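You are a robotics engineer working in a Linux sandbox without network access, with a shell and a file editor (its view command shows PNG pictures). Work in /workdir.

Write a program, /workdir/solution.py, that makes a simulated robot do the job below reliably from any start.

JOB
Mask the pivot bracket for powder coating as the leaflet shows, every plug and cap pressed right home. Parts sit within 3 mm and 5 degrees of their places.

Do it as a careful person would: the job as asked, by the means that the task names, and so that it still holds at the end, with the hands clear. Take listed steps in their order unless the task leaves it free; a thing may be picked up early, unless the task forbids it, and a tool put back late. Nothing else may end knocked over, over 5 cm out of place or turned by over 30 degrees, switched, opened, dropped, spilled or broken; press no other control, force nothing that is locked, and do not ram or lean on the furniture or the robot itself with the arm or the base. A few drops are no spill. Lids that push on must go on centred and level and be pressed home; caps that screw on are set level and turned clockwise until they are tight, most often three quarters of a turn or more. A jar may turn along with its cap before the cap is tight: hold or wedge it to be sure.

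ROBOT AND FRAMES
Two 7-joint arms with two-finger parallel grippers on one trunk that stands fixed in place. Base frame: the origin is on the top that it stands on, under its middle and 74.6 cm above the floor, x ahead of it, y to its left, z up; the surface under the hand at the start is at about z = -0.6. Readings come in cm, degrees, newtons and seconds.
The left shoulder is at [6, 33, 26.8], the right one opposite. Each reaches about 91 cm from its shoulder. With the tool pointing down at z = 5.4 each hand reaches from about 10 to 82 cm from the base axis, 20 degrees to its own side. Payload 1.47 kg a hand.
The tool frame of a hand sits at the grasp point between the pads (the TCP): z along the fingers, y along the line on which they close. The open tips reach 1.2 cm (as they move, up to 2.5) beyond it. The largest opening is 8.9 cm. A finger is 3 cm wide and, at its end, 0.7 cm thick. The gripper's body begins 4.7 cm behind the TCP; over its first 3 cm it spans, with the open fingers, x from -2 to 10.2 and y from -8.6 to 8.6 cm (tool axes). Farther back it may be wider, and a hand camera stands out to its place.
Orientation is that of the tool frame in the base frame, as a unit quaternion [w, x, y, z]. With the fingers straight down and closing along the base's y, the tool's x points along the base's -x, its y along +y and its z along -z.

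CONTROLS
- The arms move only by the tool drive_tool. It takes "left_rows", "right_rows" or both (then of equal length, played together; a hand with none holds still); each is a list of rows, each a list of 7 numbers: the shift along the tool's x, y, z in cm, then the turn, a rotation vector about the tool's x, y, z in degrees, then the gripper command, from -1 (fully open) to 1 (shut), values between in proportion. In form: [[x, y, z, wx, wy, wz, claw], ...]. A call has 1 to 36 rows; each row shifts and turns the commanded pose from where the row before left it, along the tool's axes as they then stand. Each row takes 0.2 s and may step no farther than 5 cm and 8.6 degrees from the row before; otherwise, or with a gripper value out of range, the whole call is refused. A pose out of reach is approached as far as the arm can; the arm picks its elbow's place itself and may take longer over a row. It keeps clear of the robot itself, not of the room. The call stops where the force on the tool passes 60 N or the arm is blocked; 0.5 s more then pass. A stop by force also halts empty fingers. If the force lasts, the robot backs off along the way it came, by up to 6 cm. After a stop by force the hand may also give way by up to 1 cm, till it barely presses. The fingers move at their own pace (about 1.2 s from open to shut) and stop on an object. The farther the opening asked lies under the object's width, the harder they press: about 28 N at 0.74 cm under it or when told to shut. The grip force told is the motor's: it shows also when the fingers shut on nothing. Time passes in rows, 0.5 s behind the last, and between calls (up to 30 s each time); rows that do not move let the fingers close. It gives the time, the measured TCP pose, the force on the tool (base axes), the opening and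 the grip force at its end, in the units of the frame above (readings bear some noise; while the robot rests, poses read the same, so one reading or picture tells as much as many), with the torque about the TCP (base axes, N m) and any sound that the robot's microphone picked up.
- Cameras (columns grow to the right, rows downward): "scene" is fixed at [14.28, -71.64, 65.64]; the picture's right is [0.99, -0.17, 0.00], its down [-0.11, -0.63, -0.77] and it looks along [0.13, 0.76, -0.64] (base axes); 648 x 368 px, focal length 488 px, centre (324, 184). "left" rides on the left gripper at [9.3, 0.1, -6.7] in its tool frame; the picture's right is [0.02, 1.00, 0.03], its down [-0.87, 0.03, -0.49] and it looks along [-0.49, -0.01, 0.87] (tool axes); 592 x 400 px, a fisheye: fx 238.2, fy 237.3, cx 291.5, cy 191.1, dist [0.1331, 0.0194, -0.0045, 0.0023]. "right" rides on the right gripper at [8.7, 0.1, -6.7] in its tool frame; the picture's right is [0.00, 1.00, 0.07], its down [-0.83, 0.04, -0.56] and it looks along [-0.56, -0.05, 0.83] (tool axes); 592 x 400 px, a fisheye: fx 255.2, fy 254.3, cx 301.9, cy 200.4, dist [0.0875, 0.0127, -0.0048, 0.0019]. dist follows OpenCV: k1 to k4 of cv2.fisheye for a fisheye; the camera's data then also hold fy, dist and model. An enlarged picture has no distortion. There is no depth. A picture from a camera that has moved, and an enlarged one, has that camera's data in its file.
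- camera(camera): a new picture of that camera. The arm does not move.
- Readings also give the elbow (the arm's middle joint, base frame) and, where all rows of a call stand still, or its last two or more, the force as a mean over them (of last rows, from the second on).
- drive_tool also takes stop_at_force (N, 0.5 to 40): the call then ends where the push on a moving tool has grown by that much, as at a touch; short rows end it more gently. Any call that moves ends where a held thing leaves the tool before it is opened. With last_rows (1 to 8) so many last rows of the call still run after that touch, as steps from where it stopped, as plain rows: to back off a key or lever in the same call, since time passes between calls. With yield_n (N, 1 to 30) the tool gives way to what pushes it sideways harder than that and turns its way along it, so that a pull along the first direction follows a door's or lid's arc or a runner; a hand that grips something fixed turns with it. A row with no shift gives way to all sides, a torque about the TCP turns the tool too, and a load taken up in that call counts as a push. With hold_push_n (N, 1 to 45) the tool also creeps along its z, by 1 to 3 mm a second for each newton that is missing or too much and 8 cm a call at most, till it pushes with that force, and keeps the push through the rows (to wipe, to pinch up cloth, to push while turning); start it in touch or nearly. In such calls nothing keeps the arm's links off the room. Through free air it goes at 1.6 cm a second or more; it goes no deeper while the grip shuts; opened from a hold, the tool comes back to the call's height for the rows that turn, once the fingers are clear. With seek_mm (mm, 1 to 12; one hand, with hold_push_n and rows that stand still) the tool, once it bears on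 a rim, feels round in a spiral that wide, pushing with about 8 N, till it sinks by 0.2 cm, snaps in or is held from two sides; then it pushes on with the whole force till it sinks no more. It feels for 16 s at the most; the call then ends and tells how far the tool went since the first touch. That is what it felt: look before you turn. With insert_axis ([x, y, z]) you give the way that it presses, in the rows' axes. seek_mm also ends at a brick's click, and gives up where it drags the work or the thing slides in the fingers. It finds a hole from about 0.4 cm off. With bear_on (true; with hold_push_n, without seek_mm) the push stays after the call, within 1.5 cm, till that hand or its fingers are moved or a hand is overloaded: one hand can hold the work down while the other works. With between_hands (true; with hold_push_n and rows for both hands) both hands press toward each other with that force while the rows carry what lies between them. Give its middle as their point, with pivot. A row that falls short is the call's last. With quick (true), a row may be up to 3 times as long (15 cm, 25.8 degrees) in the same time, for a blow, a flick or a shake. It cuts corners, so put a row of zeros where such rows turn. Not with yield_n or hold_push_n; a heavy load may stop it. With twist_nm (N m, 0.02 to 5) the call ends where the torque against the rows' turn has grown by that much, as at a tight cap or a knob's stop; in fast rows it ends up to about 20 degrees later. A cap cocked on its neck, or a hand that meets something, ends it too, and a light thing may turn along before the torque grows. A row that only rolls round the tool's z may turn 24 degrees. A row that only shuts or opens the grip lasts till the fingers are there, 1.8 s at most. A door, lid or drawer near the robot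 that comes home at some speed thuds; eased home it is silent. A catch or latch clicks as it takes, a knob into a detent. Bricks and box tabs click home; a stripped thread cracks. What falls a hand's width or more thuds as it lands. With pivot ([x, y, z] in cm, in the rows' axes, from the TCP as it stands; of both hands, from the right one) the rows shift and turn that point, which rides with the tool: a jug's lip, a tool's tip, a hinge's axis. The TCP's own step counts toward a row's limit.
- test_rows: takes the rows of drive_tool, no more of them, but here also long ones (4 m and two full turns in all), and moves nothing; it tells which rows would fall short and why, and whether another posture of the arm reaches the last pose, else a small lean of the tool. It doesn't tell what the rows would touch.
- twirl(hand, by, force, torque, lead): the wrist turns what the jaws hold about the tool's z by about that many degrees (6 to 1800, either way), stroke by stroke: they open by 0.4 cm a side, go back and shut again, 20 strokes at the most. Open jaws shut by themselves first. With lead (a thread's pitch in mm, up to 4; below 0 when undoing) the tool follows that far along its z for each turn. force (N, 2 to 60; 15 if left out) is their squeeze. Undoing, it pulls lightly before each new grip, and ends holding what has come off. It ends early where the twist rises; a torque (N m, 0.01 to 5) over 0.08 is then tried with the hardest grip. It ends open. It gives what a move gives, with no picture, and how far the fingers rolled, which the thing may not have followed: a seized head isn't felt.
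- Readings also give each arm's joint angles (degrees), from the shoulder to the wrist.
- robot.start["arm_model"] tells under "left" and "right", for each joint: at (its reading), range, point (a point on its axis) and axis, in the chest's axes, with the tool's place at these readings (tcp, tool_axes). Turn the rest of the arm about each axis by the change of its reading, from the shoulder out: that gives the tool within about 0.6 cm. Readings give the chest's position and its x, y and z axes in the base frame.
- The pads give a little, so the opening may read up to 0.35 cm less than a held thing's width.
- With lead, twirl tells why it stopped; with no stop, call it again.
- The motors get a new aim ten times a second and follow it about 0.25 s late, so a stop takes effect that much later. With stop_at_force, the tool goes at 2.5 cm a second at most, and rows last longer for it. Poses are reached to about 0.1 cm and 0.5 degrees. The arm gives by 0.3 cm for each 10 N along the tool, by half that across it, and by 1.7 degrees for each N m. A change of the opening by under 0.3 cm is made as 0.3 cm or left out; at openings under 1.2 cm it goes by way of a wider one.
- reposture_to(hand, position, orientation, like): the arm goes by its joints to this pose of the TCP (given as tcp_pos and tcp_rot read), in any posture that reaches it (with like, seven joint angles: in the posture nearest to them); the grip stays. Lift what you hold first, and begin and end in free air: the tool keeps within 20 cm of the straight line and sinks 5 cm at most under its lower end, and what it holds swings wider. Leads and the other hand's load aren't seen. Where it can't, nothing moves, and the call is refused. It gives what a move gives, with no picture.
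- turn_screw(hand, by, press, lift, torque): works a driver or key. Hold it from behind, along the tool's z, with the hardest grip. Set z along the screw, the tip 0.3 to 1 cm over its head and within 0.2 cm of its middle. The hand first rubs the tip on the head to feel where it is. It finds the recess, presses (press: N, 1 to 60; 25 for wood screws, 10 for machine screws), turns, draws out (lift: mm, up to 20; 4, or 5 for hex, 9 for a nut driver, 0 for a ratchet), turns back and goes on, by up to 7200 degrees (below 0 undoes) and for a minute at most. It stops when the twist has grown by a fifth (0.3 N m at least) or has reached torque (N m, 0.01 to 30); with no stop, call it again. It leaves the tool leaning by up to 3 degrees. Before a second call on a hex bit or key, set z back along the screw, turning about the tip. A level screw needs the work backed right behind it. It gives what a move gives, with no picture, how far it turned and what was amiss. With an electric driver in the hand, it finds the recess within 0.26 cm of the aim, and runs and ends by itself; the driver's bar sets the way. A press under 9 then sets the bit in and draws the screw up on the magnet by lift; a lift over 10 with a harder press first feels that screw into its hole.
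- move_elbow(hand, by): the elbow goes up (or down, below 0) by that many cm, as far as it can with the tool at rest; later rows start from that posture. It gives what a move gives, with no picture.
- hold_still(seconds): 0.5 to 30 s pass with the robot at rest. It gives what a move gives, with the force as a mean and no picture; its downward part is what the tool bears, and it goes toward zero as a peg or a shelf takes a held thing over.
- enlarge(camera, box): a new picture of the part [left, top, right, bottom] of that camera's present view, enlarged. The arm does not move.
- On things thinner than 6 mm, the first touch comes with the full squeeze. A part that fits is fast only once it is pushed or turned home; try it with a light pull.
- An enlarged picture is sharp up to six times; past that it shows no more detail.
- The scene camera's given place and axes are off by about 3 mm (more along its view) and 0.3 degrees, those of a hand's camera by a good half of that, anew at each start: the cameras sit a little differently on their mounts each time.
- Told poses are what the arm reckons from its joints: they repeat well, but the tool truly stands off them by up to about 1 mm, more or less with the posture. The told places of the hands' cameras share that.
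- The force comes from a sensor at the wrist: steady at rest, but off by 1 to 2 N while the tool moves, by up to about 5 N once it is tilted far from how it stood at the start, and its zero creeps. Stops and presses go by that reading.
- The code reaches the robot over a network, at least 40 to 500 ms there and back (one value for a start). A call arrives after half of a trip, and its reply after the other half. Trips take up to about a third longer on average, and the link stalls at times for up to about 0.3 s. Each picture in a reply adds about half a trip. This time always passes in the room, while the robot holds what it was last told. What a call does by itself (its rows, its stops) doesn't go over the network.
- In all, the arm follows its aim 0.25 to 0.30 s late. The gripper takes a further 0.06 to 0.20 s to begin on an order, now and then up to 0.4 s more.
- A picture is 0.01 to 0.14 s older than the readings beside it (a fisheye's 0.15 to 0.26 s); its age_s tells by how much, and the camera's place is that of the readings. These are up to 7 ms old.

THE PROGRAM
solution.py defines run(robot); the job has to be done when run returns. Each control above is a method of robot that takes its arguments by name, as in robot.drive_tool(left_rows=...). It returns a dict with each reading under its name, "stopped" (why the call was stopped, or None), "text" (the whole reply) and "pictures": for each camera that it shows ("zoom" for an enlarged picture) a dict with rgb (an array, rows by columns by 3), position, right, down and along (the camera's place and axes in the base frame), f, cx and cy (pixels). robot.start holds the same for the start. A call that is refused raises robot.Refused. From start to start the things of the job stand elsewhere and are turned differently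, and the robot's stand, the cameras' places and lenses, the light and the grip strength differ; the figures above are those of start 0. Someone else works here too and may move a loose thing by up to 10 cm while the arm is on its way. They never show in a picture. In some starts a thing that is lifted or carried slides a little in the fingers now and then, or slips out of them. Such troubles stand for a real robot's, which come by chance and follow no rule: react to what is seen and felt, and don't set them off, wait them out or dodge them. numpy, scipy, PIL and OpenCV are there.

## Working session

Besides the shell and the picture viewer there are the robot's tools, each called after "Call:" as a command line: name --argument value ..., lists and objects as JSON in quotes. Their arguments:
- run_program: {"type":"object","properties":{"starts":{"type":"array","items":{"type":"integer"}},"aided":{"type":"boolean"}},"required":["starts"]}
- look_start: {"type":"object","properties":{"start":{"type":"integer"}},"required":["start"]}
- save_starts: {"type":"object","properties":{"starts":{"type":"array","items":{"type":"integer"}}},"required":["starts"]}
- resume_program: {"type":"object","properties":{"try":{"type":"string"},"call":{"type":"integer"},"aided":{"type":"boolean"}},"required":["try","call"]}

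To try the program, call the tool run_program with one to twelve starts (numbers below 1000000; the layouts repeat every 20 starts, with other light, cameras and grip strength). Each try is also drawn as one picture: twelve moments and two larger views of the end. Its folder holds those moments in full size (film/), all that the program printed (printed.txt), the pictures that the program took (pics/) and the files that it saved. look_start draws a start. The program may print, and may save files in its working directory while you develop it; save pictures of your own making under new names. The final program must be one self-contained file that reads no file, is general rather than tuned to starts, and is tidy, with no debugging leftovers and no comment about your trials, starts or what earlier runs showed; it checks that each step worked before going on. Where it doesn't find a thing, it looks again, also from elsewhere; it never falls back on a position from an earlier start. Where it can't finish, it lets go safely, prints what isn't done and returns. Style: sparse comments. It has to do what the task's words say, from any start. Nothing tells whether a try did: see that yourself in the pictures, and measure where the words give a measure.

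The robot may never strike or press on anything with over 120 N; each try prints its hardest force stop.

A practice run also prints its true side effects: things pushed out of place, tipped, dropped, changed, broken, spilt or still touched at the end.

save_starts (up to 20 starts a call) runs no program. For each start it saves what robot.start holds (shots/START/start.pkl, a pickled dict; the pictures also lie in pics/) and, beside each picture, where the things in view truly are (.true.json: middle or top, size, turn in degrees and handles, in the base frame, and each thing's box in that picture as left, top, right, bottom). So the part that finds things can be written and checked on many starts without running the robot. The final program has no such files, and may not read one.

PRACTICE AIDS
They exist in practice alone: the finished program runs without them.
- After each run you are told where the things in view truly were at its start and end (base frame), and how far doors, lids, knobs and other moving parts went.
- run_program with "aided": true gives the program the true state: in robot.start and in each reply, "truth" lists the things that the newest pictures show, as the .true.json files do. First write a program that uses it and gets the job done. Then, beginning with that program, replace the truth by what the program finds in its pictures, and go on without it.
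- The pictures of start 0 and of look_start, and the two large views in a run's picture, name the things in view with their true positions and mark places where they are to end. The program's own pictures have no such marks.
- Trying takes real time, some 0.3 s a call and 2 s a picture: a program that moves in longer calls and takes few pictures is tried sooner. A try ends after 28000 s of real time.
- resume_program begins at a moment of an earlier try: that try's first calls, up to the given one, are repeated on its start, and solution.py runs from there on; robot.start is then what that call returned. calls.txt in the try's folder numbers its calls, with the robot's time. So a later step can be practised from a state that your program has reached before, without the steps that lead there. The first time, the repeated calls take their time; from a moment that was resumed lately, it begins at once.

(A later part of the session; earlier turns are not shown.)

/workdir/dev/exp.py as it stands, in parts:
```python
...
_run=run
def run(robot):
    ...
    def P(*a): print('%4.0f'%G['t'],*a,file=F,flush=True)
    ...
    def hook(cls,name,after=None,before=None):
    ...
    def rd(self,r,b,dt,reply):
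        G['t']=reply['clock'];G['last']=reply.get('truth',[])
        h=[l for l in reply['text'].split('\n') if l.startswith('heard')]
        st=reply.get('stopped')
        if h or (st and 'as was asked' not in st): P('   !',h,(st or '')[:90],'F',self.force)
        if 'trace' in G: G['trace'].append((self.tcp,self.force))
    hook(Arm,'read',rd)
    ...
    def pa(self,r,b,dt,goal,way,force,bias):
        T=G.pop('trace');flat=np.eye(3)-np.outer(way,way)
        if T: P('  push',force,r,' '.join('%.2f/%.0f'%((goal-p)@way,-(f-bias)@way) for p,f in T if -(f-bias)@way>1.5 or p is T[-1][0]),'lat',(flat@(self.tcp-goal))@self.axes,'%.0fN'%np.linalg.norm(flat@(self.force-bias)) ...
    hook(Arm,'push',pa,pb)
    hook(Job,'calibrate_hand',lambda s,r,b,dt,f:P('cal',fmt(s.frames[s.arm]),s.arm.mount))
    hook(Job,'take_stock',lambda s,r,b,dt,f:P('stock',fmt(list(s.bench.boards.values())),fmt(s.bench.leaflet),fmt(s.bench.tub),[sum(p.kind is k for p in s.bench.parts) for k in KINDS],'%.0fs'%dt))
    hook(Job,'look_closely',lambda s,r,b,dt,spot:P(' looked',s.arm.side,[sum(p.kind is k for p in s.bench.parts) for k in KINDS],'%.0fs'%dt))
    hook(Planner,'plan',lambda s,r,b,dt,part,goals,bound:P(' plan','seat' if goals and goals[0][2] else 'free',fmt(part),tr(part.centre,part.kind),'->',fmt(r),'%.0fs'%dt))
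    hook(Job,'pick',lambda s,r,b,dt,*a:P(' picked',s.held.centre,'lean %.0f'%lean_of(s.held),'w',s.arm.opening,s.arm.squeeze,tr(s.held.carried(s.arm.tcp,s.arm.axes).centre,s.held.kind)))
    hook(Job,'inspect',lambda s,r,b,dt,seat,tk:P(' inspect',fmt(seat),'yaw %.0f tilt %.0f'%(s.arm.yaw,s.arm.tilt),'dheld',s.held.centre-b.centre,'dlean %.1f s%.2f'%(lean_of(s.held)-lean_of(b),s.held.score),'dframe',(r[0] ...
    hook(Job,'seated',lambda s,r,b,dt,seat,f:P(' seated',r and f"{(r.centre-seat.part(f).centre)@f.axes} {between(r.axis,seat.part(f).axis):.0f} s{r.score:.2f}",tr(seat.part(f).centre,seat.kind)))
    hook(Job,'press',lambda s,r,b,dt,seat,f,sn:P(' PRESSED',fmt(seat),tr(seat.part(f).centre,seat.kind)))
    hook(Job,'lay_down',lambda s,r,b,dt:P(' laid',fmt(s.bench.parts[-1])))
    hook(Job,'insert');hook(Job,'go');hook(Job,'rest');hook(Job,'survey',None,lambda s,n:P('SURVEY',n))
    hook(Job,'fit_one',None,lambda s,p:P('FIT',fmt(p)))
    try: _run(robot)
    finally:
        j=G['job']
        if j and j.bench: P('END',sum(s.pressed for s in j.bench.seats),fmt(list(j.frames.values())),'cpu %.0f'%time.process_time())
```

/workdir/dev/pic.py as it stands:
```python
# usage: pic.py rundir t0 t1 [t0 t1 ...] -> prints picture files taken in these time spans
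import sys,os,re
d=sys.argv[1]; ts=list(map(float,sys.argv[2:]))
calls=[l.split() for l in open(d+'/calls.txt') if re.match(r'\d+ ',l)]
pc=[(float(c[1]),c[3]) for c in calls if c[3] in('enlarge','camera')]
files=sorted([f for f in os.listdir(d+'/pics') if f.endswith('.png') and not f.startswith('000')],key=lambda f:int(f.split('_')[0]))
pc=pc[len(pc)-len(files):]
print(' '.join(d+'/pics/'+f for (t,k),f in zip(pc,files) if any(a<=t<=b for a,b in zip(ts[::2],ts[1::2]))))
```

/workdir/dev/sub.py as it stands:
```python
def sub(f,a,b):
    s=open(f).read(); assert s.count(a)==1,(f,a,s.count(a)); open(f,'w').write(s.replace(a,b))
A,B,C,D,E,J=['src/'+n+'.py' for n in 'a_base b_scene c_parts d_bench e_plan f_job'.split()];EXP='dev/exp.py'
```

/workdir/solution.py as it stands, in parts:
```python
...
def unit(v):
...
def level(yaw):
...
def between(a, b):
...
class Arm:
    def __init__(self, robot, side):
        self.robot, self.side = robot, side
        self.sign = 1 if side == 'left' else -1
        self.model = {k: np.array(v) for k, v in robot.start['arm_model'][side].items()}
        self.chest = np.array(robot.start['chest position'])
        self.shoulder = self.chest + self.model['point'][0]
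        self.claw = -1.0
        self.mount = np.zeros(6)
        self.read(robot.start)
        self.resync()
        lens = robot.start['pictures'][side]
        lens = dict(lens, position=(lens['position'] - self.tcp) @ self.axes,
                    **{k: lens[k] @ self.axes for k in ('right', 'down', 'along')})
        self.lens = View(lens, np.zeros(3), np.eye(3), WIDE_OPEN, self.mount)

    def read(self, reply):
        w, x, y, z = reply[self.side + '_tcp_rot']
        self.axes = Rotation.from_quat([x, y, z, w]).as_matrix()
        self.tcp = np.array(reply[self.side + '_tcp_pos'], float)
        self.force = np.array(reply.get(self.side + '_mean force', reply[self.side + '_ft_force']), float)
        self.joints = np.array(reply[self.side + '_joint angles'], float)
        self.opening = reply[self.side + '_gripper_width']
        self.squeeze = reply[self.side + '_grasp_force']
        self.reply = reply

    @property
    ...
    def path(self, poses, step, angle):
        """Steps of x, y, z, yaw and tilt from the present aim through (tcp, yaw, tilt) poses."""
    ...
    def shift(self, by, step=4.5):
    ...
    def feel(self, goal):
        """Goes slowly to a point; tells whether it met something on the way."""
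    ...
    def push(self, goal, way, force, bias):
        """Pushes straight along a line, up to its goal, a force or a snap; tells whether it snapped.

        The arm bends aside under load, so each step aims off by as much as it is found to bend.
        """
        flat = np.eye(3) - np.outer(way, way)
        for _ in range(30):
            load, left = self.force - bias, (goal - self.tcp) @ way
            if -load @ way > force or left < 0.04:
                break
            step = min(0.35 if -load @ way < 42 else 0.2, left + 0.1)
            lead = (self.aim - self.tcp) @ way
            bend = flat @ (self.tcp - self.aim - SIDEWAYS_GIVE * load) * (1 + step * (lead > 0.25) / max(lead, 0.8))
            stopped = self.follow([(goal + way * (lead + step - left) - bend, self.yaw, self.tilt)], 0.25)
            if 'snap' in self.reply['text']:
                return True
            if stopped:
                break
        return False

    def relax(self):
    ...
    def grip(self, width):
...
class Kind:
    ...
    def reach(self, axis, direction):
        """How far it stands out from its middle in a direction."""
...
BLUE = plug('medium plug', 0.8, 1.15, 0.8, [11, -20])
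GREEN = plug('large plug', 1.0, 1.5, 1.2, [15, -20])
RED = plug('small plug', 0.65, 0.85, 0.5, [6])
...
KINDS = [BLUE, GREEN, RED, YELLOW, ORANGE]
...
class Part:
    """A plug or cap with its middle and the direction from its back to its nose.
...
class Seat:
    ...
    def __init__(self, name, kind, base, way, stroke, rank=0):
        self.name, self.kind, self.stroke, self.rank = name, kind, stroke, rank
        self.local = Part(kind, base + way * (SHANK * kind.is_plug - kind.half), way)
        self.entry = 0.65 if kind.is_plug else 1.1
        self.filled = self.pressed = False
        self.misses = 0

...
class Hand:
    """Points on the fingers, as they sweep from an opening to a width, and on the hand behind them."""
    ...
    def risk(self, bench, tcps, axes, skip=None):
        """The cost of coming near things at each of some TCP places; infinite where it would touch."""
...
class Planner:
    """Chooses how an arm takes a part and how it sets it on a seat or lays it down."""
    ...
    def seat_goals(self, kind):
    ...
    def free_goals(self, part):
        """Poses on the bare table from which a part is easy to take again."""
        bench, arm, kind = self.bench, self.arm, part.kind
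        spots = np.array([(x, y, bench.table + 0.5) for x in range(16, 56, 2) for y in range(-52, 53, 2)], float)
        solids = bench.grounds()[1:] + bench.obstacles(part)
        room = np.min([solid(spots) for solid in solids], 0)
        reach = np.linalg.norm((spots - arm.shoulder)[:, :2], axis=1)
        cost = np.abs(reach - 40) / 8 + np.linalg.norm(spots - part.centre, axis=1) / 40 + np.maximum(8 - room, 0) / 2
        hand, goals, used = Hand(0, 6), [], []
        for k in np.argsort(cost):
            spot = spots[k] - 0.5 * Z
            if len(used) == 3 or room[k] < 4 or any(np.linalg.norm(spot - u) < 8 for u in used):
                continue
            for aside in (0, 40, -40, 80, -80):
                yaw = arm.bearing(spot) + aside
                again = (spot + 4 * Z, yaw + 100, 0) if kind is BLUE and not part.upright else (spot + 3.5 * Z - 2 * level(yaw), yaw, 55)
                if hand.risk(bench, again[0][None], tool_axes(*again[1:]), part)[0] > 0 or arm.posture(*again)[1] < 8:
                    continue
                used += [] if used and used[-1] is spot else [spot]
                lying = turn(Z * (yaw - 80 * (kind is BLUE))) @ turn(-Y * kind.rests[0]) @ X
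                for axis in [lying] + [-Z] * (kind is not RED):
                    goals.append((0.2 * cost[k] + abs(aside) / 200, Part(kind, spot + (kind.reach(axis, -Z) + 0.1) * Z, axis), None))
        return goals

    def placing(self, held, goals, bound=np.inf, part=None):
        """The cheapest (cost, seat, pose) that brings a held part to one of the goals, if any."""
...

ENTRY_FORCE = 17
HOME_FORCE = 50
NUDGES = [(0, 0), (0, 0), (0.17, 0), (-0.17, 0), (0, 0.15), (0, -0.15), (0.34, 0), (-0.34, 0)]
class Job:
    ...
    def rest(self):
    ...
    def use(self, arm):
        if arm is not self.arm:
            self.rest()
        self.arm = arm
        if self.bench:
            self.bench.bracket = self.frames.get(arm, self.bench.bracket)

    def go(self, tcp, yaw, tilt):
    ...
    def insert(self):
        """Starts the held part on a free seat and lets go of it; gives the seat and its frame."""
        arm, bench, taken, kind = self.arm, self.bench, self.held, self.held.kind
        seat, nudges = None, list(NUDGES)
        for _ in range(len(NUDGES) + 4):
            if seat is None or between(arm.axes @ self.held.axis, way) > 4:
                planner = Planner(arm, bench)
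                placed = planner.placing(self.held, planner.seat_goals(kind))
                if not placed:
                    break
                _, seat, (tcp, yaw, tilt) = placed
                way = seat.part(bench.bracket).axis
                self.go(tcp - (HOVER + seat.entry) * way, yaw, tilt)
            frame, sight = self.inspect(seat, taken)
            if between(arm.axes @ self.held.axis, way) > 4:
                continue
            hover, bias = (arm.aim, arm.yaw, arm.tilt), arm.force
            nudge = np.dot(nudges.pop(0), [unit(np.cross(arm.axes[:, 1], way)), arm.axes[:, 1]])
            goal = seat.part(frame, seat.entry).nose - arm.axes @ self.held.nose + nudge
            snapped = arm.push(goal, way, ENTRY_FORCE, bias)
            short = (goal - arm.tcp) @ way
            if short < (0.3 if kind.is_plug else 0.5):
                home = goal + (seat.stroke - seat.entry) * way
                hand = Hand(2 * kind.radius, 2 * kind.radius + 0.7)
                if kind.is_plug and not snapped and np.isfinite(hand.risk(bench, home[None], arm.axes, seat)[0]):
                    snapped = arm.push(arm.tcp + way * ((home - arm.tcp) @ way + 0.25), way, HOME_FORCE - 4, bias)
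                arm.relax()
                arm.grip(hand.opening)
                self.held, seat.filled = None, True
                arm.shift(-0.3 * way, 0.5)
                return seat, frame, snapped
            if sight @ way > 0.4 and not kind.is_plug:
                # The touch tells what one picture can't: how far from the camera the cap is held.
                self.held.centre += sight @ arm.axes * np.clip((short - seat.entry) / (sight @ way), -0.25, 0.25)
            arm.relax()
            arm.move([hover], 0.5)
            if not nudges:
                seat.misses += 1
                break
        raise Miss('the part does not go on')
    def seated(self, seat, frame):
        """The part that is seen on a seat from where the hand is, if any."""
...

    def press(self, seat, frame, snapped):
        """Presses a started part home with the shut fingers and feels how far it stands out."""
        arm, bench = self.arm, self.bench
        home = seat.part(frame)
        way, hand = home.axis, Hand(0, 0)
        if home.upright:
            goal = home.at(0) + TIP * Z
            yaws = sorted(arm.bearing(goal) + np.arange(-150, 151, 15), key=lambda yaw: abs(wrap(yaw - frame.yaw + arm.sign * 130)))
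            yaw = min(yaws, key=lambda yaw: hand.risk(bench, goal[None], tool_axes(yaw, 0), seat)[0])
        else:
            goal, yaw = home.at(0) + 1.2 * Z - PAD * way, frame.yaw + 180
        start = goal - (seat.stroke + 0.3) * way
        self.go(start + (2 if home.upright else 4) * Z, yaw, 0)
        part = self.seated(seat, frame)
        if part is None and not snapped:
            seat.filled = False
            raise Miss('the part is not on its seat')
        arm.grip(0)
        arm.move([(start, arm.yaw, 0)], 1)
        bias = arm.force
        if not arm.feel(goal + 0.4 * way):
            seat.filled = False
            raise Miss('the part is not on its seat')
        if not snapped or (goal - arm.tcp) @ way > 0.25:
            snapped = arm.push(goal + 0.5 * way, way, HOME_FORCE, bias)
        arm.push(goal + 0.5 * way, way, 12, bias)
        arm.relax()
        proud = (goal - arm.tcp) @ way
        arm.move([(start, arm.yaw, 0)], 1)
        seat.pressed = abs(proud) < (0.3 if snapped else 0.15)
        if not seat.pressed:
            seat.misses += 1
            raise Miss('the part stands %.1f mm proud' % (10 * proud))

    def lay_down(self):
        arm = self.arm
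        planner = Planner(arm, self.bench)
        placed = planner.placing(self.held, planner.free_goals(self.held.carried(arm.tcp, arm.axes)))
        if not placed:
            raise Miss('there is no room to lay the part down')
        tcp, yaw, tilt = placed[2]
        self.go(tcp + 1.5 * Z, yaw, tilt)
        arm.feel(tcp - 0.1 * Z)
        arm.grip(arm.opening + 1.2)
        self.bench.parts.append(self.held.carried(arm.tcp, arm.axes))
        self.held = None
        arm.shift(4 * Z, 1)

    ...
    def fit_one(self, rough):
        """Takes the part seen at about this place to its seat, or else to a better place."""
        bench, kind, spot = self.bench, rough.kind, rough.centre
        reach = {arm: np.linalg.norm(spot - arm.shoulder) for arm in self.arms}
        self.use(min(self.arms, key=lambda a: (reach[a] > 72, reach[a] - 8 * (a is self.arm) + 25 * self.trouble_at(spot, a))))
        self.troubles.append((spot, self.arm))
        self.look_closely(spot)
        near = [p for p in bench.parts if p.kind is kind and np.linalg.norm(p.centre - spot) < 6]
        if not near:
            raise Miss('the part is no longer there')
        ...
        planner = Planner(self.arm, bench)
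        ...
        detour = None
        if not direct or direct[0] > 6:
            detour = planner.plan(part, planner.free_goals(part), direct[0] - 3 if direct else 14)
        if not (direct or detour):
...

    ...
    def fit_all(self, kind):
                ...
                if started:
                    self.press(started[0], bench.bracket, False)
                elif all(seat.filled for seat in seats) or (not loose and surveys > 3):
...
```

View /tmp/m.png

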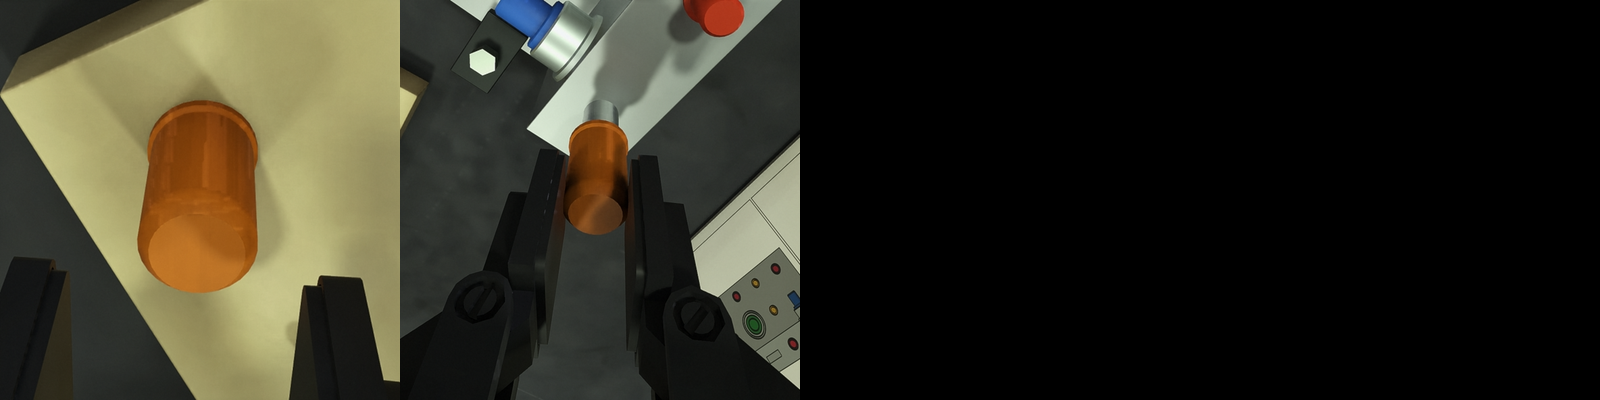

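```bash
cd /workdir && ls runs/015_start0/pics/*.png | wc -l; ls runs/015_start0/pics | sort -n | head -4; grep -c "enlarge\|camera" runs/015_start0/calls.txt; awk '($1>855&&$1<900)' runs/015_start7/out.txt | cut -c1-200;  awk '($1>460&&$1<480)' runs/015_start7/out.txt | cut -c1-200; awk '($1>190&&$1<290)||($1>895&&$1<916)' runs/015_start2/out.txt | cut -c1-200; awk '($1>204&&$1<300)' runs/015_start0/out.txt | cut -c1-200
```

```text
258
000_left.json
000_left.png
000_right.json
000_right.png
255
 858  looked right [0, 0, 0, 0, 2] 1s
 858  plan seat <wide cap [ 34.65 -32.     2.71] tilt 0 h -64 s0.95> true-est [ 0.05 -0.   -0.01] tilt 0 -> (0.00 <H 1.9 2.8> ([ 34.65 -32.     4.02] 75 0)) 0s
 876  picked [-0.01  0.    1.26] lean 0 w 1.92 15.1 true-est [ 0.02 -0.14 -1.98] tilt 0
 880 MISS in inspect : the part has slipped | [ 47.95 -16.85  14.58] 134.99999999999997 -0.014520099148751114 [-110.2   -3.7  130.7  128.5    4.    49.4 -116.9] 1.92 15.6 ['inspect']
 894  laid <wide cap [ 44.22 -52.12   2.72] tilt 0 h -61 s0.00>
 894 FIT <wide cap [ 44.22 -52.12   2.72] tilt 0 h -61 s0.00>
 898  looked right [0, 0, 0, 0, 2] 0s
 898  plan seat <wide cap [ 43.65 -52.14   0.91] tilt 0 h -174 s0.97> true-est [ 0.05  0.04 -0.01] tilt 0 -> (0.00 <H 1.9 2.8> ([ 43.65 -52.14   2.22] 45 0)) 0s
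 461  inspect <hole [5.2 4.5]> yaw -120 tilt 10 dheld [-0.04 -0.07 -0.04] dlean -0.4 s0.72 dframe [0.1  0.02 0.03] w 1.25 20.9 true-est [-0.04  0.23 -0.05] tilt 0
 472   push 17 False 0.48/5 0.40/9 0.18/7 0.08/14 0.04/17 lat [0.03 0.02 0.01] 3N
 476    ! ['heard: snap'] stopped in row 2 (left hand): the force on the tool passed its limit at 60 N (the readings F [ 0.6 -0.5  0. ]
 476   push 46 True 0.80/20 0.76/24 0.71/28 0.30/0 lat [-0.    0.09 -0.  ] 1N
 196  looked left [0, 1, 6, 4, 2] 1s
 196  plan seat <large plug [54.13 26.86  1.23] tilt 0 h -1 s0.84> true-est [-0.03  0.04  0.07] tilt 0 -> (0.12 <H 2.0 2.9> ([54.13 26.86  3.72] 285 0)) 0s
 212  picked [ 0.05 -0.    2.53] lean -0 w 1.92 20.3 true-est [0.06 0.06 0.13] tilt 0
 216    ! ['heard: thud'] stopped in row 11 (left hand): the held thing left the tool; the commanded pose is now the F [ 0.3 -0.2 -0.1]
 216 MISS in go : stopped in row 11 (left hand): the held thing left the tool; the commanded pose is now the measured one | [45.17 12.76 19.5 ] -127.53652904668957 0.3083729248088557 [-62.   34.6  99.
 218 FIT <large plug [45.11 12.74  0.53] tilt 90 h 0 s0.00>
 223  looked left [0, 1, 6, 4, 2] 1s
 223  plan seat <large plug [43.9  15.67  0.92] tilt 105 h 9 s0.67> true-est [0.1  0.03 0.08] tilt 106 -> None 0s
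 223  plan free <large plug [43.9  15.67  0.92] tilt 105 h 9 s0.67> true-est [0.1  0.03 0.08] tilt 106 -> (1.34 <H 3.4 4.3> ([43.81 16.26  2.46] 278.58 20)) 1s
 238  picked [ 0.03 -0.    1.64] lean 160 w 3.56 16.3 true-est [ 0.05 -0.01  0.01] tilt 106
 248  laid <large plug [20.11 -3.94  0.96] tilt 104 h -74 s0.00>
 248 FIT <large plug [20.11 -3.94  0.96] tilt 104 h -74 s0.00>
 252  looked left [1, 1, 6, 4, 2] 1s
 252  plan seat <large plug [20.13 -3.86  0.92] tilt 105 h -74 s0.84> true-est [ 0.07 -0.04  0.08] tilt 106 -> None 0s
 252  plan free <large plug [20.13 -3.86  0.92] tilt 105 h -74 s0.84> true-est [ 0.07 -0.04  0.08] tilt 106 -> (0.44 <H 2.0 2.9> ([19.64 -2.13  2.07] -73.98 0)) 0s
 267  picked [ 1.8  -0.    1.16] lean 105 w 1.92 20.5 true-est [ 0.05 -0.15  0.01] tilt 106
 276  laid <large plug [19.94 -3.96  0.97] tilt 105 h -70 s0.00>
 276 FIT <large plug [19.94 -3.96  0.97] tilt 105 h -70 s0.00>
 289  looked right [1, 1, 6, 4, 2] 0s
 289  plan seat <large plug [20.03 -3.95  0.97] tilt 105 h -70 s0.70> true-est [ 0.07 -0.05  0.03] tilt 106 -> None 0s
 289  plan free <large plug [20.03 -3.95  0.97] tilt 105 h -70 s0.70> true-est [ 0.07 -0.05  0.03] tilt 106 -> (0.59 <H 2.0 2.9> ([19.41 -2.26  2.12] 110.37 0)) 0s
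 899  looked right [2, 1, 0, 2, 2] 2s
 899  plan seat <thin cap [ 26.92 -35.51   2.13] tilt 90 h -107 s0.71> true-est [ 0.08  0.01 -0.03] tilt 90 -> (4.72 <H 1.3 2.2> ([ 27.16 -34.75   4.38] 73.02 -30)) 1s
 915  picked [0.43 0.   2.33] lean -60 w 1.08 10.2 true-est [-0.07 -0.08 -0.07] tilt 90
 915 MISS in insert : the part does not go on | [ 27.2  -34.67   6.81] 73.42246519136259 -30 [-129.3   22.8  144.7  165.7  -42.7   61.6  -23.3] 1.08 10.2 ['insert']
 207 SURVEY 0
 227 stock (<F [24.88 30.44 -0.62] 33.8> <F [ 26.   -26.19  -0.62] 289.7>) <F [50.58 -0.37 -0.62] 9.5> None [1, 1, 6, 5, 1] 8s
 227 FIT <medium plug [18.57 -5.01  0.47] tilt 101 h -103 s0.88>
 242  looked right [1, 1, 6, 5, 2] 1s
 242  plan seat <medium plug [18.75 -5.08  0.47] tilt 101 h -103 s0.84> true-est [-0.05 -0.02  0.03] tilt 101 -> (0.72 <H 1.6 2.5> ([19.16 -3.33  1.92] 76.71 0)) 0s
 258  picked [-1.75  0.    1.49] lean -101 w 1.51 19.1 true-est [0.05 0.1  0.07] tilt 101
 263  inspect <side port [ 1.1 -9.6]> yaw 183 tilt 11 dheld [0.03 0.01 0.04] dlean -0.2 s0.51 dframe [ 0.02  0.03 -0.  ] w 1.57 20.2 true-est [-0.02 -0.05  0.05] tilt 90
 273   push 17 False 0.42/6 0.33/8 0.21/12 -0.00/12 lat [ 0.01 -0.02 -0.06] 3N
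 283   push 46 False 0.67/18 0.41/21 0.36/24 0.25/31 0.18/36 0.16/38 0.13/45 0.03/45 lat [ 0.02  0.   -0.09] 1N
 285    ! ['heard: snap']  F [1.4 2.2 1. ]
 289  seated [-0.01 -0.03  0.01] 1 s0.91 true-est [-0.04  0.    0.11] tilt 88
```

```bash
cd /workdir && head -3 runs/015_start0/calls.txt; ls runs/015_start0/pics/*.png | xargs -n1 basename | sort -n | head -8 | tr '\n' ' ';  ls runs/015_start0/pics/*.png | xargs -n1 basename | sort -n | tail -3; grep "enlarge\|camera" runs/015_start0/calls.txt | head -5;  grep "enlarge\|camera" runs/015_start0/calls.txt | tail -3; cat runs/015_start0/pics/$(ls runs/015_start0/pics | grep zoom.json | head -1) | head -c 600; ls runs/015_start0/pics/*.png | xargs -n1 basename | grep -v "zoom" | sort -n | tr '\n' ' '
```

```text
1 0.2 s test_rows
2 3.2 s drive_tool
3 3.5 s test_rows
000_left.png 000_right.png 000_scene.png 009_left.png 010_zoom.png 011_zoom.png 014_left.png 015_zoom.png 1312_zoom.png
1323_zoom.png
1338_zoom.png
8 9.5 s camera
9 9.9 s enlarge
10 10.4 s enlarge
12 13.7 s camera
13 14.1 s enlarge
1248 1624.5 s enlarge
1258 1641.2 s enlarge
1273 1659.7 s enlarge
{"position": [31.41, 31.32, 41.75], "right": [-0.989, 0.1465, -0.0179], "down": [0.1417, 0.9765, 0.1627], "along": [0.0413, 0.1584, -0.9865], "f": 610.9, "cx": 25.5, "cy": 376.3, "age_s": 0.177}000_left.png 000_right.png 000_scene.png 009_left.png 014_left.png 035_right.png 039_right.png 177_left.png 181_left.png 187_right.png 192_right.png 271_right.png 275_right.png 280_right.png 289_left.png 293_left.png 297_left.png 327_left.png 332_left.png 339_right.png 343_right.png 360_left.png 364_left.png 368_left.png 376_right.png 380_right.png 384_right.png 761_left.png 766_left.png 773_right.png 777_right.png 899_left.png 903_left.png 907_left.png 914_right.png 918_right.png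 922_right.png 937_right.png 941_right.png 947_left.png 951_left.png 968_left.png 972_left.png 977_left.png 986_right.png 990_right.png 995_right.png 
```

```bash
cd /workdir && python3 dev/pic.py runs/015_start0 175 204.5 315 317.5 730 763.5; grep -n "enlarge" runs/015_start0/calls.txt | awk '$2>170&&$2<210'; grep -v "drive_tool\|test_rows\|enlarge\|camera" runs/015_start0/calls.txt | head
```

```text
runs/015_start0/pics/146_zoom.png runs/015_start0/pics/604_zoom.png
122:122 177.0 s enlarge
144:144 204.6 s enlarge
249 348.0 s reposture_to
332 471.1 s reposture_to
819 1065.6 s reposture_to
925 1217.4 s reposture_to
1234 1610.1 s reposture_to
1290 1688.3 s reposture_to
```

```bash
cd /workdir && ls runs/015_start0/pics/*.png | xargs -n1 basename | sort -n | head -36 | tr '\n' ' '; grep "enlarge\|camera" runs/015_start0/calls.txt | head -34 | awk '{printf $1" "}'
```

```text
000_left.png 000_right.png 000_scene.png 009_left.png 010_zoom.png 011_zoom.png 014_left.png 015_zoom.png 016_zoom.png 019_zoom.png 021_zoom.png 024_zoom.png 026_zoom.png 035_right.png 036_zoom.png 037_zoom.png 039_right.png 040_zoom.png 042_zoom.png 045_zoom.png 047_zoom.png 050_zoom.png 052_zoom.png 063_zoom.png 067_zoom.png 076_zoom.png 090_zoom.png 110_zoom.png 123_zoom.png 128_zoom.png 133_zoom.png 146_zoom.png 171_zoom.png 177_left.png 178_zoom.png 179_zoom.png 8 9 10 12 13 14 16 18 20 22 29 30 31 33 34 35 37 39 41 43 51 55 63 74 91 102 106 111 122 144 149 150 151 153 
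```

```bash
cd /workdir && python3 dev/mont.py /tmp/m.png 3 -s480 $(python3 dev/pic.py runs/015_start0 111 114 175 206 315 319 735 766)
```

```text
(no output)
```

View /tmp/m.png

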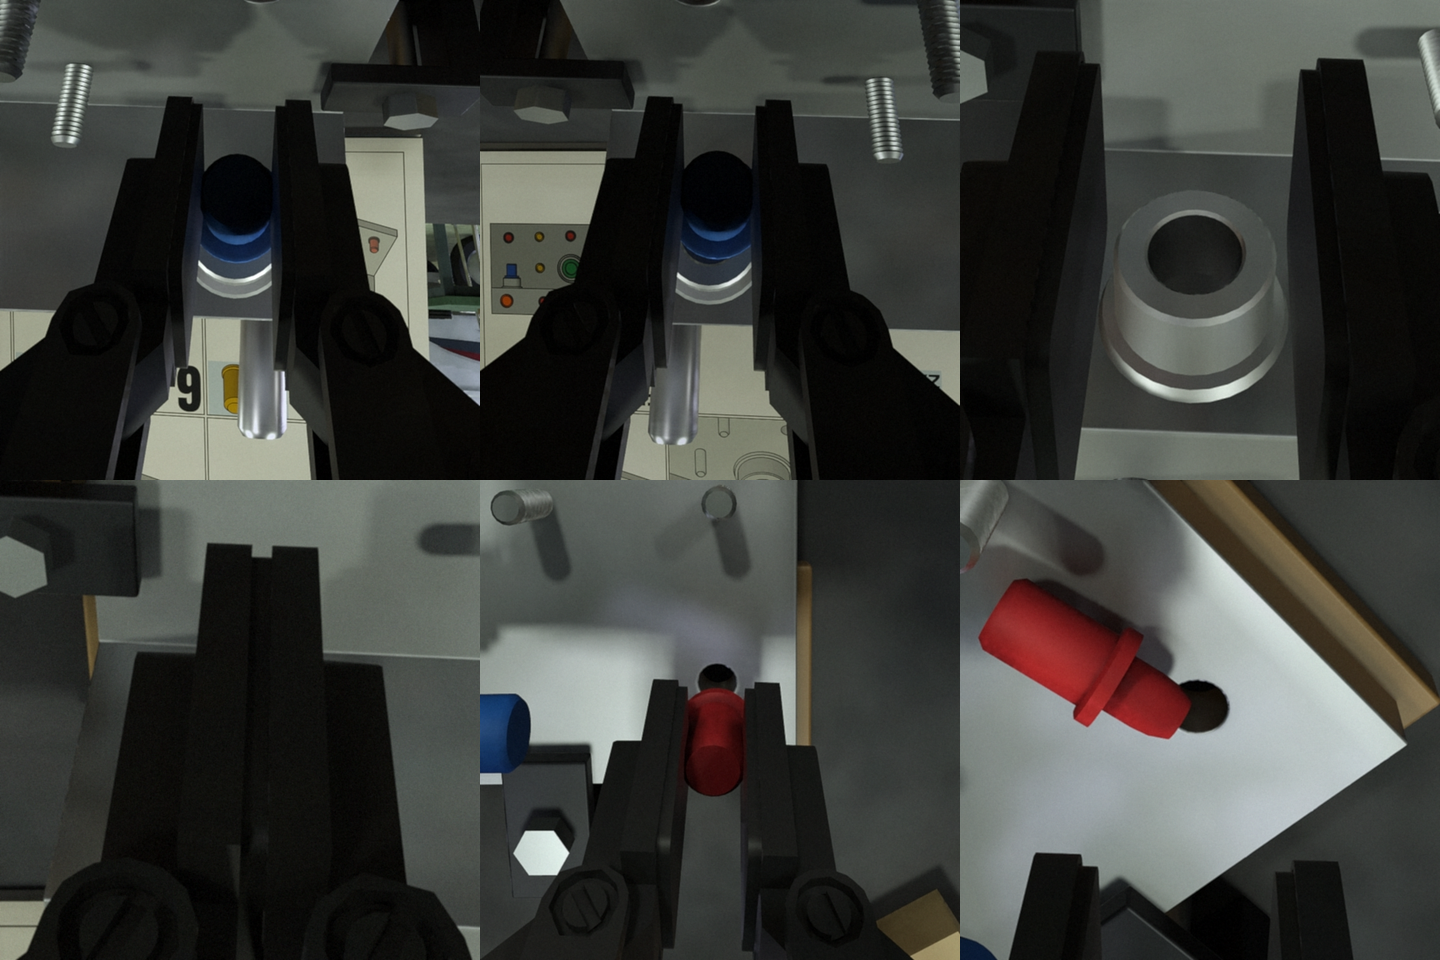

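```bash
cd /workdir && python3 - <<'EOF'
import sys;sys.path.insert(0,'dev')
from sub import *
sub(EXP,'''        if 'trace' in G:''','''        j=G['job'];G['elbow']=min(G.get('elbow',99),reply[self.side+'_elbow'][2])
        if j and j.held is not None and self is j.arm:
            T=[t for t in G['last'] if t['name']==j.held.kind.name.replace(' ',' masking ')]
            if T:
                t=min(T,key=lambda t:np.linalg.norm(t['centre']-self.tcp));c=(t['centre']-self.tcp)@self.axes
                e=t['tilt']-between(self.axes@j.held.axis,-Z)
                if np.linalg.norm(c)<6 and ('h' not in G or np.linalg.norm(c-G['h'][0])>0.17 or abs(e-G['h'][1])>3):
                    if 'h' in G: P('     slid',c-G['h0'],'tilt err %.0f'%e,'F',self.force,self.opening,self.squeeze)
                    else: G['h0']=c
                    G['h']=c,e
        else: G.pop('h',None)
        if 'trace' in G:''')
sub(EXP,"'cpu %.0f'%time.process_time()","'cpu %.0f'%time.process_time(),'elbow',G['elbow']")
EOF
cat src/*.py dev/exp.py > solution.py; cat >> solution.py <<'EOF'
KINDS0=KINDS
_fa=Job.fit_all
class Done(Exception): pass
def fa(self,kind):
    if kind is BLUE: _fa(self,kind)
Job.fit_all=fa
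_sv=Job.survey
Job.survey=lambda s,n:None
EOF
```

```text
(no output)
```

Call:
run_program --starts '[0]' --aided true

```text
start 0: the program ran to its end; ended at 226 s after 158 calls; force stops 0; side effects: none; picture: runs/016_start0/film.png
truly, at the start (base frame, cm): medium masking plug middle [30.1, 33.5, 1.7], turned 82.0 degrees; medium masking plug middle [33.2, 29.0, 1.7], turned 137.0 degrees; large masking plug middle [40.1, 40.7, 1.1], turned 110.0 degrees; small masking plug middle [22.5, 35.0, 1.7], turned -147.0 degrees; small masking plug middle [25.6, 30.5, 1.7], turned 156.0 degrees; small masking plug middle [28.7, 25.9, 1.7], turned -22.0 degrees; small masking plug middle [17.9, 31.9, 1.7], turned 41.0 degrees; small masking plug middle [21.0, 27.4, 1.7], turned -6.0 degrees; thin masking cap middle [30.6, -23.7, 2.6], turned -138.0 degrees; thin masking cap middle [30.9, -29.2, 1.9], turned 174.0 degrees; thin masking cap middle [24.3, -28.7, 2.6], turned -19.0 degrees; thin masking cap middle [26.9, -31.5, 2.6], turned 11.0 degrees; wide masking cap middle [29.0, -18.7, 2.9], turned -9.0 degrees; wide masking cap middle [20.5, -24.3, 2.2], turned -49.0 degrees; leaflet middle [60.2, 1.0, 12.7], turned -81.0 degrees; plug board middle [25.6, 30.5, 0.3], turned -56.0 degrees
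truly, at the end (base frame, cm): medium masking plug middle [33.3, -9.2, 2.9], turned 137.0 degrees; medium masking plug middle [36.7, 11.0, 5.6], turned 92.0 degrees; large masking plug middle [40.1, 40.7, 1.1], turned 110.0 degrees; small masking plug middle [22.5, 35.0, 1.7], turned -147.0 degrees; small masking plug middle [25.6, 30.5, 1.7], turned 156.0 degrees; small masking plug middle [28.7, 25.9, 1.7], turned -22.0 degrees; small masking plug middle [17.9, 31.9, 1.7], turned 41.0 degrees; small masking plug middle [21.0, 27.4, 1.7], turned -6.0 degrees; thin masking cap middle [30.6, -23.7, 2.6], turned -138.0 degrees; thin masking cap middle [30.9, -29.2, 1.9], turned 174.0 degrees; thin masking cap middle [24.3, -28.7, 2.6], turned -19.0 degrees; thin masking cap middle [26.9, -31.5, 2.6], turned 11.0 degrees; wide masking cap middle [29.0, -18.7, 2.9], turned -9.0 degrees; wide masking cap middle [20.5, -24.3, 2.2], turned -49.0 degrees; plug board middle [25.6, 30.5, 0.3], turned -56.0 degrees; peg board middle [26.4, -26.4, 0.8], turned -70.0 degrees
Not done: a side port has no medium plug pressed home.
Not done: a middle bore has no large plug pressed home.
Not done: a hole has no small plug pressed home.
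Not done: a hole has no small plug pressed home.
Not done: a hole has no small plug pressed home.
Not done: a hole has no small plug pressed home.
Not done: a hole has no small plug pressed home.
Not done: a stud has no thin cap pressed home.
Not done: a stud has no thin cap pressed home.
Not done: a stud has no thin cap pressed home.
Not done: a stud has no thin cap pressed home.
Not done: a pin has no wide cap pressed home.
Not done: a pin has no wide cap pressed home.
```

```bash
cd /workdir && awk '$1>90' runs/016_start0/out.txt | cut -c1-200
```

```text
  91  looked left [2, 1, 5, 4, 2] 2s
  91  plan seat <medium plug [33.1  29.03  1.74] tilt 0 h 90 s0.85> true-est [ 0.1  -0.03 -0.04] tilt 0 -> (2.35 <H 1.6 2.5> ([33.7  30.07  4.38] 240 60)) 0s
 109  picked [-1.64 -0.    2.33] lean -60 w 1.51 18.3 true-est [0.14 0.09 0.01] tilt 0
 114  inspect <side port [1.1 9.6]> yaw -177 tilt -30 dheld [-0.06  0.02 -0.08] dlean 0.1 s0.47 dframe [ 0.01 -0.   -0.  ] w 1.57 18.5 true-est [ 0.09  0.   -0.01] tilt 90
 124   push 17 False 0.30/6 0.24/13 -0.13/11 lat [-0.06  0.01 -0.12] 5N
 127      slid [ 0.2  -0.02 -0.02] tilt err 0 F [-29.6  -0.8   2. ] 1.57 18.9
 129    ! ['heard: snap']  F [-24.2  -5.8  -8.5]
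 129   push 46 True 0.56/19 0.39/20 0.32/29 -0.09/24 lat [-0.02 -0.01 -0.04] 9N
 136  seated [ 0.17 -0.02  0.01] 1 s0.90 true-est [ 0.13 -0.01 -0.04] tilt 90
 145   push 12 False 0.33/6 0.31/14 lat [-0.    0.04  0.07] 1N
 147  PRESSED <side port [1.1 9.6]> true-est [ 0.13 -0.01 -0.04] tilt 90
 147 FIT <medium plug [29.99 33.58  1.74] tilt 0 h 124 s0.80>
 156  looked left [1, 1, 5, 4, 2] 2s
 156  plan seat <medium plug [30.04 33.65  1.74] tilt 0 h 28 s0.86> true-est [ 0.06 -0.15 -0.04] tilt 0 -> (2.32 <H 1.6 2.5> ([29.73 34.81  4.38] 285 60)) 0s
 172  picked [-1.72 -0.    2.33] lean -60 w 1.57 18.8 true-est [0.08 0.13 0.02] tilt 0
 178      slid [0.02 0.23 0.3 ] tilt err -1 F [-0.1 -0.7 -0.2] 1.6 18.6
 179  inspect <side port [ 1.1 -9.6]> yaw -177 tilt -30 dheld [-0.01  0.05 -0.01] dlean 0.0 s0.43 dframe [ 0.   -0.07 -0.01] w 1.6 19.6 true-est [ 0.08  0.06 -0.21] tilt 89
 188   push 17 False 0.64/3 0.66/8 0.63/11 0.57/17 lat [-0.05 -0.04 -0.1 ] 3N
 191  inspect <side port [ 1.1 -9.6]> yaw -177 tilt -30 dheld [ 0.04 -0.03  0.05] dlean 0.1 s0.61 dframe [ 0.   -0.11 -0.  ] w 1.6 18.9 true-est [ 0.07  0.13 -0.2 ] tilt 87
 200      slid [0.16 0.19 0.31] tilt err -6 F [-16.7   0.1   3. ] 1.6 18.6
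 202      slid [0.19 0.18 0.22] tilt err -12 F [-18.2  -0.8   5.9] 1.6 19.4
 202   push 17 False 0.59/3 0.59/9 0.57/13 0.45/16 0.28/18 lat [-0.16  0.01 -0.28] 6N
 203      slid [0.22 0.17 0.18] tilt err -18 F [-20.2  -2.8   4.9] 1.6 19.0
 204      slid [0.21 0.24 0.17] tilt err -26 F [-23.   -0.4   8.2] 1.6 19.2
 211   push 46 False 0.93/20 0.74/23 0.72/29 0.71/32 0.70/39 0.67/42 0.67/46 0.66/49 lat [-0.19  0.1  -0.36] 13N
 214      slid [ 5.23 -0.72  1.13] tilt err 11 F [-1.24 -0.96 -0.14] 2.29 0.0
 218  seated None true-est [-4.32 -0.93 -2.75] tilt 101
 218 MISS in press : the part is not on its seat | [32.78 -8.54 10.79] -176.88988351226953 0 [  18.4   17.8   40.4  120.5  -15.5   46.8 -108.6] 2.29 0.0 ['press']
 221 SURVEY 0
 221 SURVEY 1
 221 SURVEY 2
 221 SURVEY 3
 226 END 1 (<F [36.    1.36  1.84] 3.1> <F [36.08  1.28  1.79] 2.8>) cpu 24 elbow 36.41
```

```bash
cd /workdir && python3 - <<'EOF'
import sys;sys.path.insert(0,'dev')
from sub import *
sub(A,'''        self.mount = np.zeros(6)
''','''        self.mount = np.zeros(6)
        self.snaps = 0
''')
sub(A,'''        self.reply = reply
''','''        self.snaps += 'heard: snap' in reply['text']
        self.reply = reply
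''')
sub(A,'''up to its goal, a force or a snap; tells whether it snapped.''','''up to its goal, a force or a snap; tells how far short it ended.''')
sub(A,'''        flat = np.eye(3) - np.outer(way, way)
        for _ in range(30):''','''        flat, snaps = np.eye(3) - np.outer(way, way), self.snaps
        for _ in range(30):''')
sub(A,'''            if 'snap' in self.reply['text']:
                return True
            if stopped:
                break
        return False
''','''            if stopped or self.snaps > snaps:
                break
        return (goal - self.tcp) @ way
''')
sub(J,'''            snapped = arm.push(goal, way, ENTRY_FORCE, bias)
            short = (goal - arm.tcp) @ way
            if short < (0.3 if kind.is_plug else 0.5):
                home = goal + (seat.stroke - seat.entry) * way
                hand = Hand(2 * kind.radius, 2 * kind.radius + 0.7)
                if kind.is_plug and not snapped and np.isfinite(hand.risk(bench, home[None], arm.axes, seat)[0]):
                    snapped = arm.push(arm.tcp + way * ((home - arm.tcp) @ way + 0.25), way, HOME_FORCE - 4, bias)
                arm.relax()
                arm.grip(hand.opening)
                self.held, seat.filled = None, True
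                arm.shift(-0.3 * way, 0.5)
                return seat, frame, snapped
''','''            snaps, short = arm.snaps, arm.push(goal, way, TOUCH_FORCE, bias)
            if short < seat.entry - 0.1 or not kind.is_plug:
                short = arm.push(goal, way, ENTRY_FORCE, bias)
            if short < (0.3 if kind.is_plug else 0.5):
                home = goal + (seat.stroke - seat.entry) * way
                hand = Hand(2 * kind.radius, 2 * kind.radius + 0.7)
                if kind is BLUE and arm.snaps == snaps and np.isfinite(hand.risk(bench, home[None], arm.axes, seat)[0]):
                    arm.push(arm.tcp + way * ((home - arm.tcp) @ way + 0.25), way, HOME_FORCE - 4, bias)
                arm.relax()
                arm.grip(hand.opening)
                self.held, seat.filled, seat.snapped = None, True, arm.snaps > snaps
                arm.shift(-0.3 * way, 0.5)
                return seat, frame
''')
sub(J,'ENTRY_FORCE = 17\n','TOUCH_FORCE = 5\nENTRY_FORCE = 17\n')
sub(J,'def press(self, seat, frame, snapped):','def press(self, seat, frame):')
sub(J,'''        part = self.seated(seat, frame)
        if part is None and not snapped:''','''        if arm.opening < 2:
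            arm.grip(3)
        if not self.seated(seat, frame) and not seat.snapped:''')
sub(J,'''        bias = arm.force
        if not arm.feel(goal + 0.4 * way):''','''        bias, snaps = arm.force, arm.snaps
        if not arm.feel(goal + 0.4 * way):''')
sub(J,'''        if not snapped or (goal - arm.tcp) @ way > 0.25:
            snapped = arm.push(goal + 0.5 * way, way, HOME_FORCE, bias)''','''        if not seat.snapped or (goal - arm.tcp) @ way > 0.25:
            arm.push(goal + 0.5 * way, way, HOME_FORCE, bias)''')
sub(J,'''        seat.pressed = abs(proud) < (0.3 if snapped else 0.15)''','''        seat.snapped |= arm.snaps > snaps
        seat.pressed = -0.4 < proud < (0.3 if seat.snapped else 0.1)''')
sub(J,'bench.bracket, False)','bench.bracket)')
sub(J,'self.go(tcp + 1.5 * Z, yaw, tilt)\n        arm.feel(tcp - 0.1 * Z)','self.go(tcp + 3 * Z, yaw, tilt)\n        arm.feel(tcp - 0.4 * Z)')
sub(J,'''                if not placed:
                    break
''','''                if not placed:
                    self.rest()
                    planner = Planner(arm, bench)
                    placed = planner.placing(self.held, planner.seat_goals(kind))
                if not placed:
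                    break
''')
sub(D,'self.filled = self.pressed = False','self.filled = self.snapped = self.pressed = False')
sub(E,'''                for axis in [lying] + [-Z] * (kind is not RED):
                    goals.append((0.2 * cost[k] + abs(aside) / 200, Part(kind, spot + (kind.reach(axis, -Z) + 0.1) * Z, axis), None))''','''                poses = [({BLUE: 0, GREEN: 6}.get(kind, 2), lying)] + [(0, -Z)] * (kind is not RED)
                poses += [(0.5, unit(0.3 * level(yaw + flip) - Z)) for flip in (0, 180) if kind is GREEN]
                for extra, axis in poses:
                    goals.append((extra + 0.2 * cost[k] + abs(aside) / 200, Part(kind, spot + (kind.reach(axis, -Z) + 0.1) * Z, axis), None))''')
sub(J,'direct[0] - 3 if direct else 14','direct[0] - 1 if direct else 18')
sub(EXP,"P('  push',force,r,","P('  push',force,")
sub(EXP,"seat,f,sn:P(' PRESSED'","seat,f:P(' PRESSED'")
sub(EXP,'''    try: _run(robot)''','''    hook(Arm,'zoom',lambda s,r,b,dt,*a:G.update(view=r))
    def dump(s,r,b,dt,seat,tk):
        T=[t for t in G['last'] if t['name']==seat.kind.name.replace(' ',' masking ')]
        if not T: return
        t=min(T,key=lambda t:np.linalg.norm(t['centre']-s.arm.tcp));pal=s.palettes[s.arm];fr=s.bench.bracket
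        G['n']=G.get('n',0)+1
        pickle.dump(dict(view=G['view'].__dict__,kind=KINDS.index(seat.kind),before=(b.centre,b.axis),taken=(tk.centre,tk.axis),truth=t,gain=pal.gain,wood=pal.last_wood,frame=(fr.origin,fr.yaw),seat=s.bench.seats.index(seat),t=G['t']),open('ins%02d.pkl'%G['n'],'wb'))
    hook(Job,'inspect',dump,lambda s,seat,tk:s.held)
    try: _run(robot)''')
EOF
cat src/*.py dev/exp.py > solution.py
```

```text
(no output)
```

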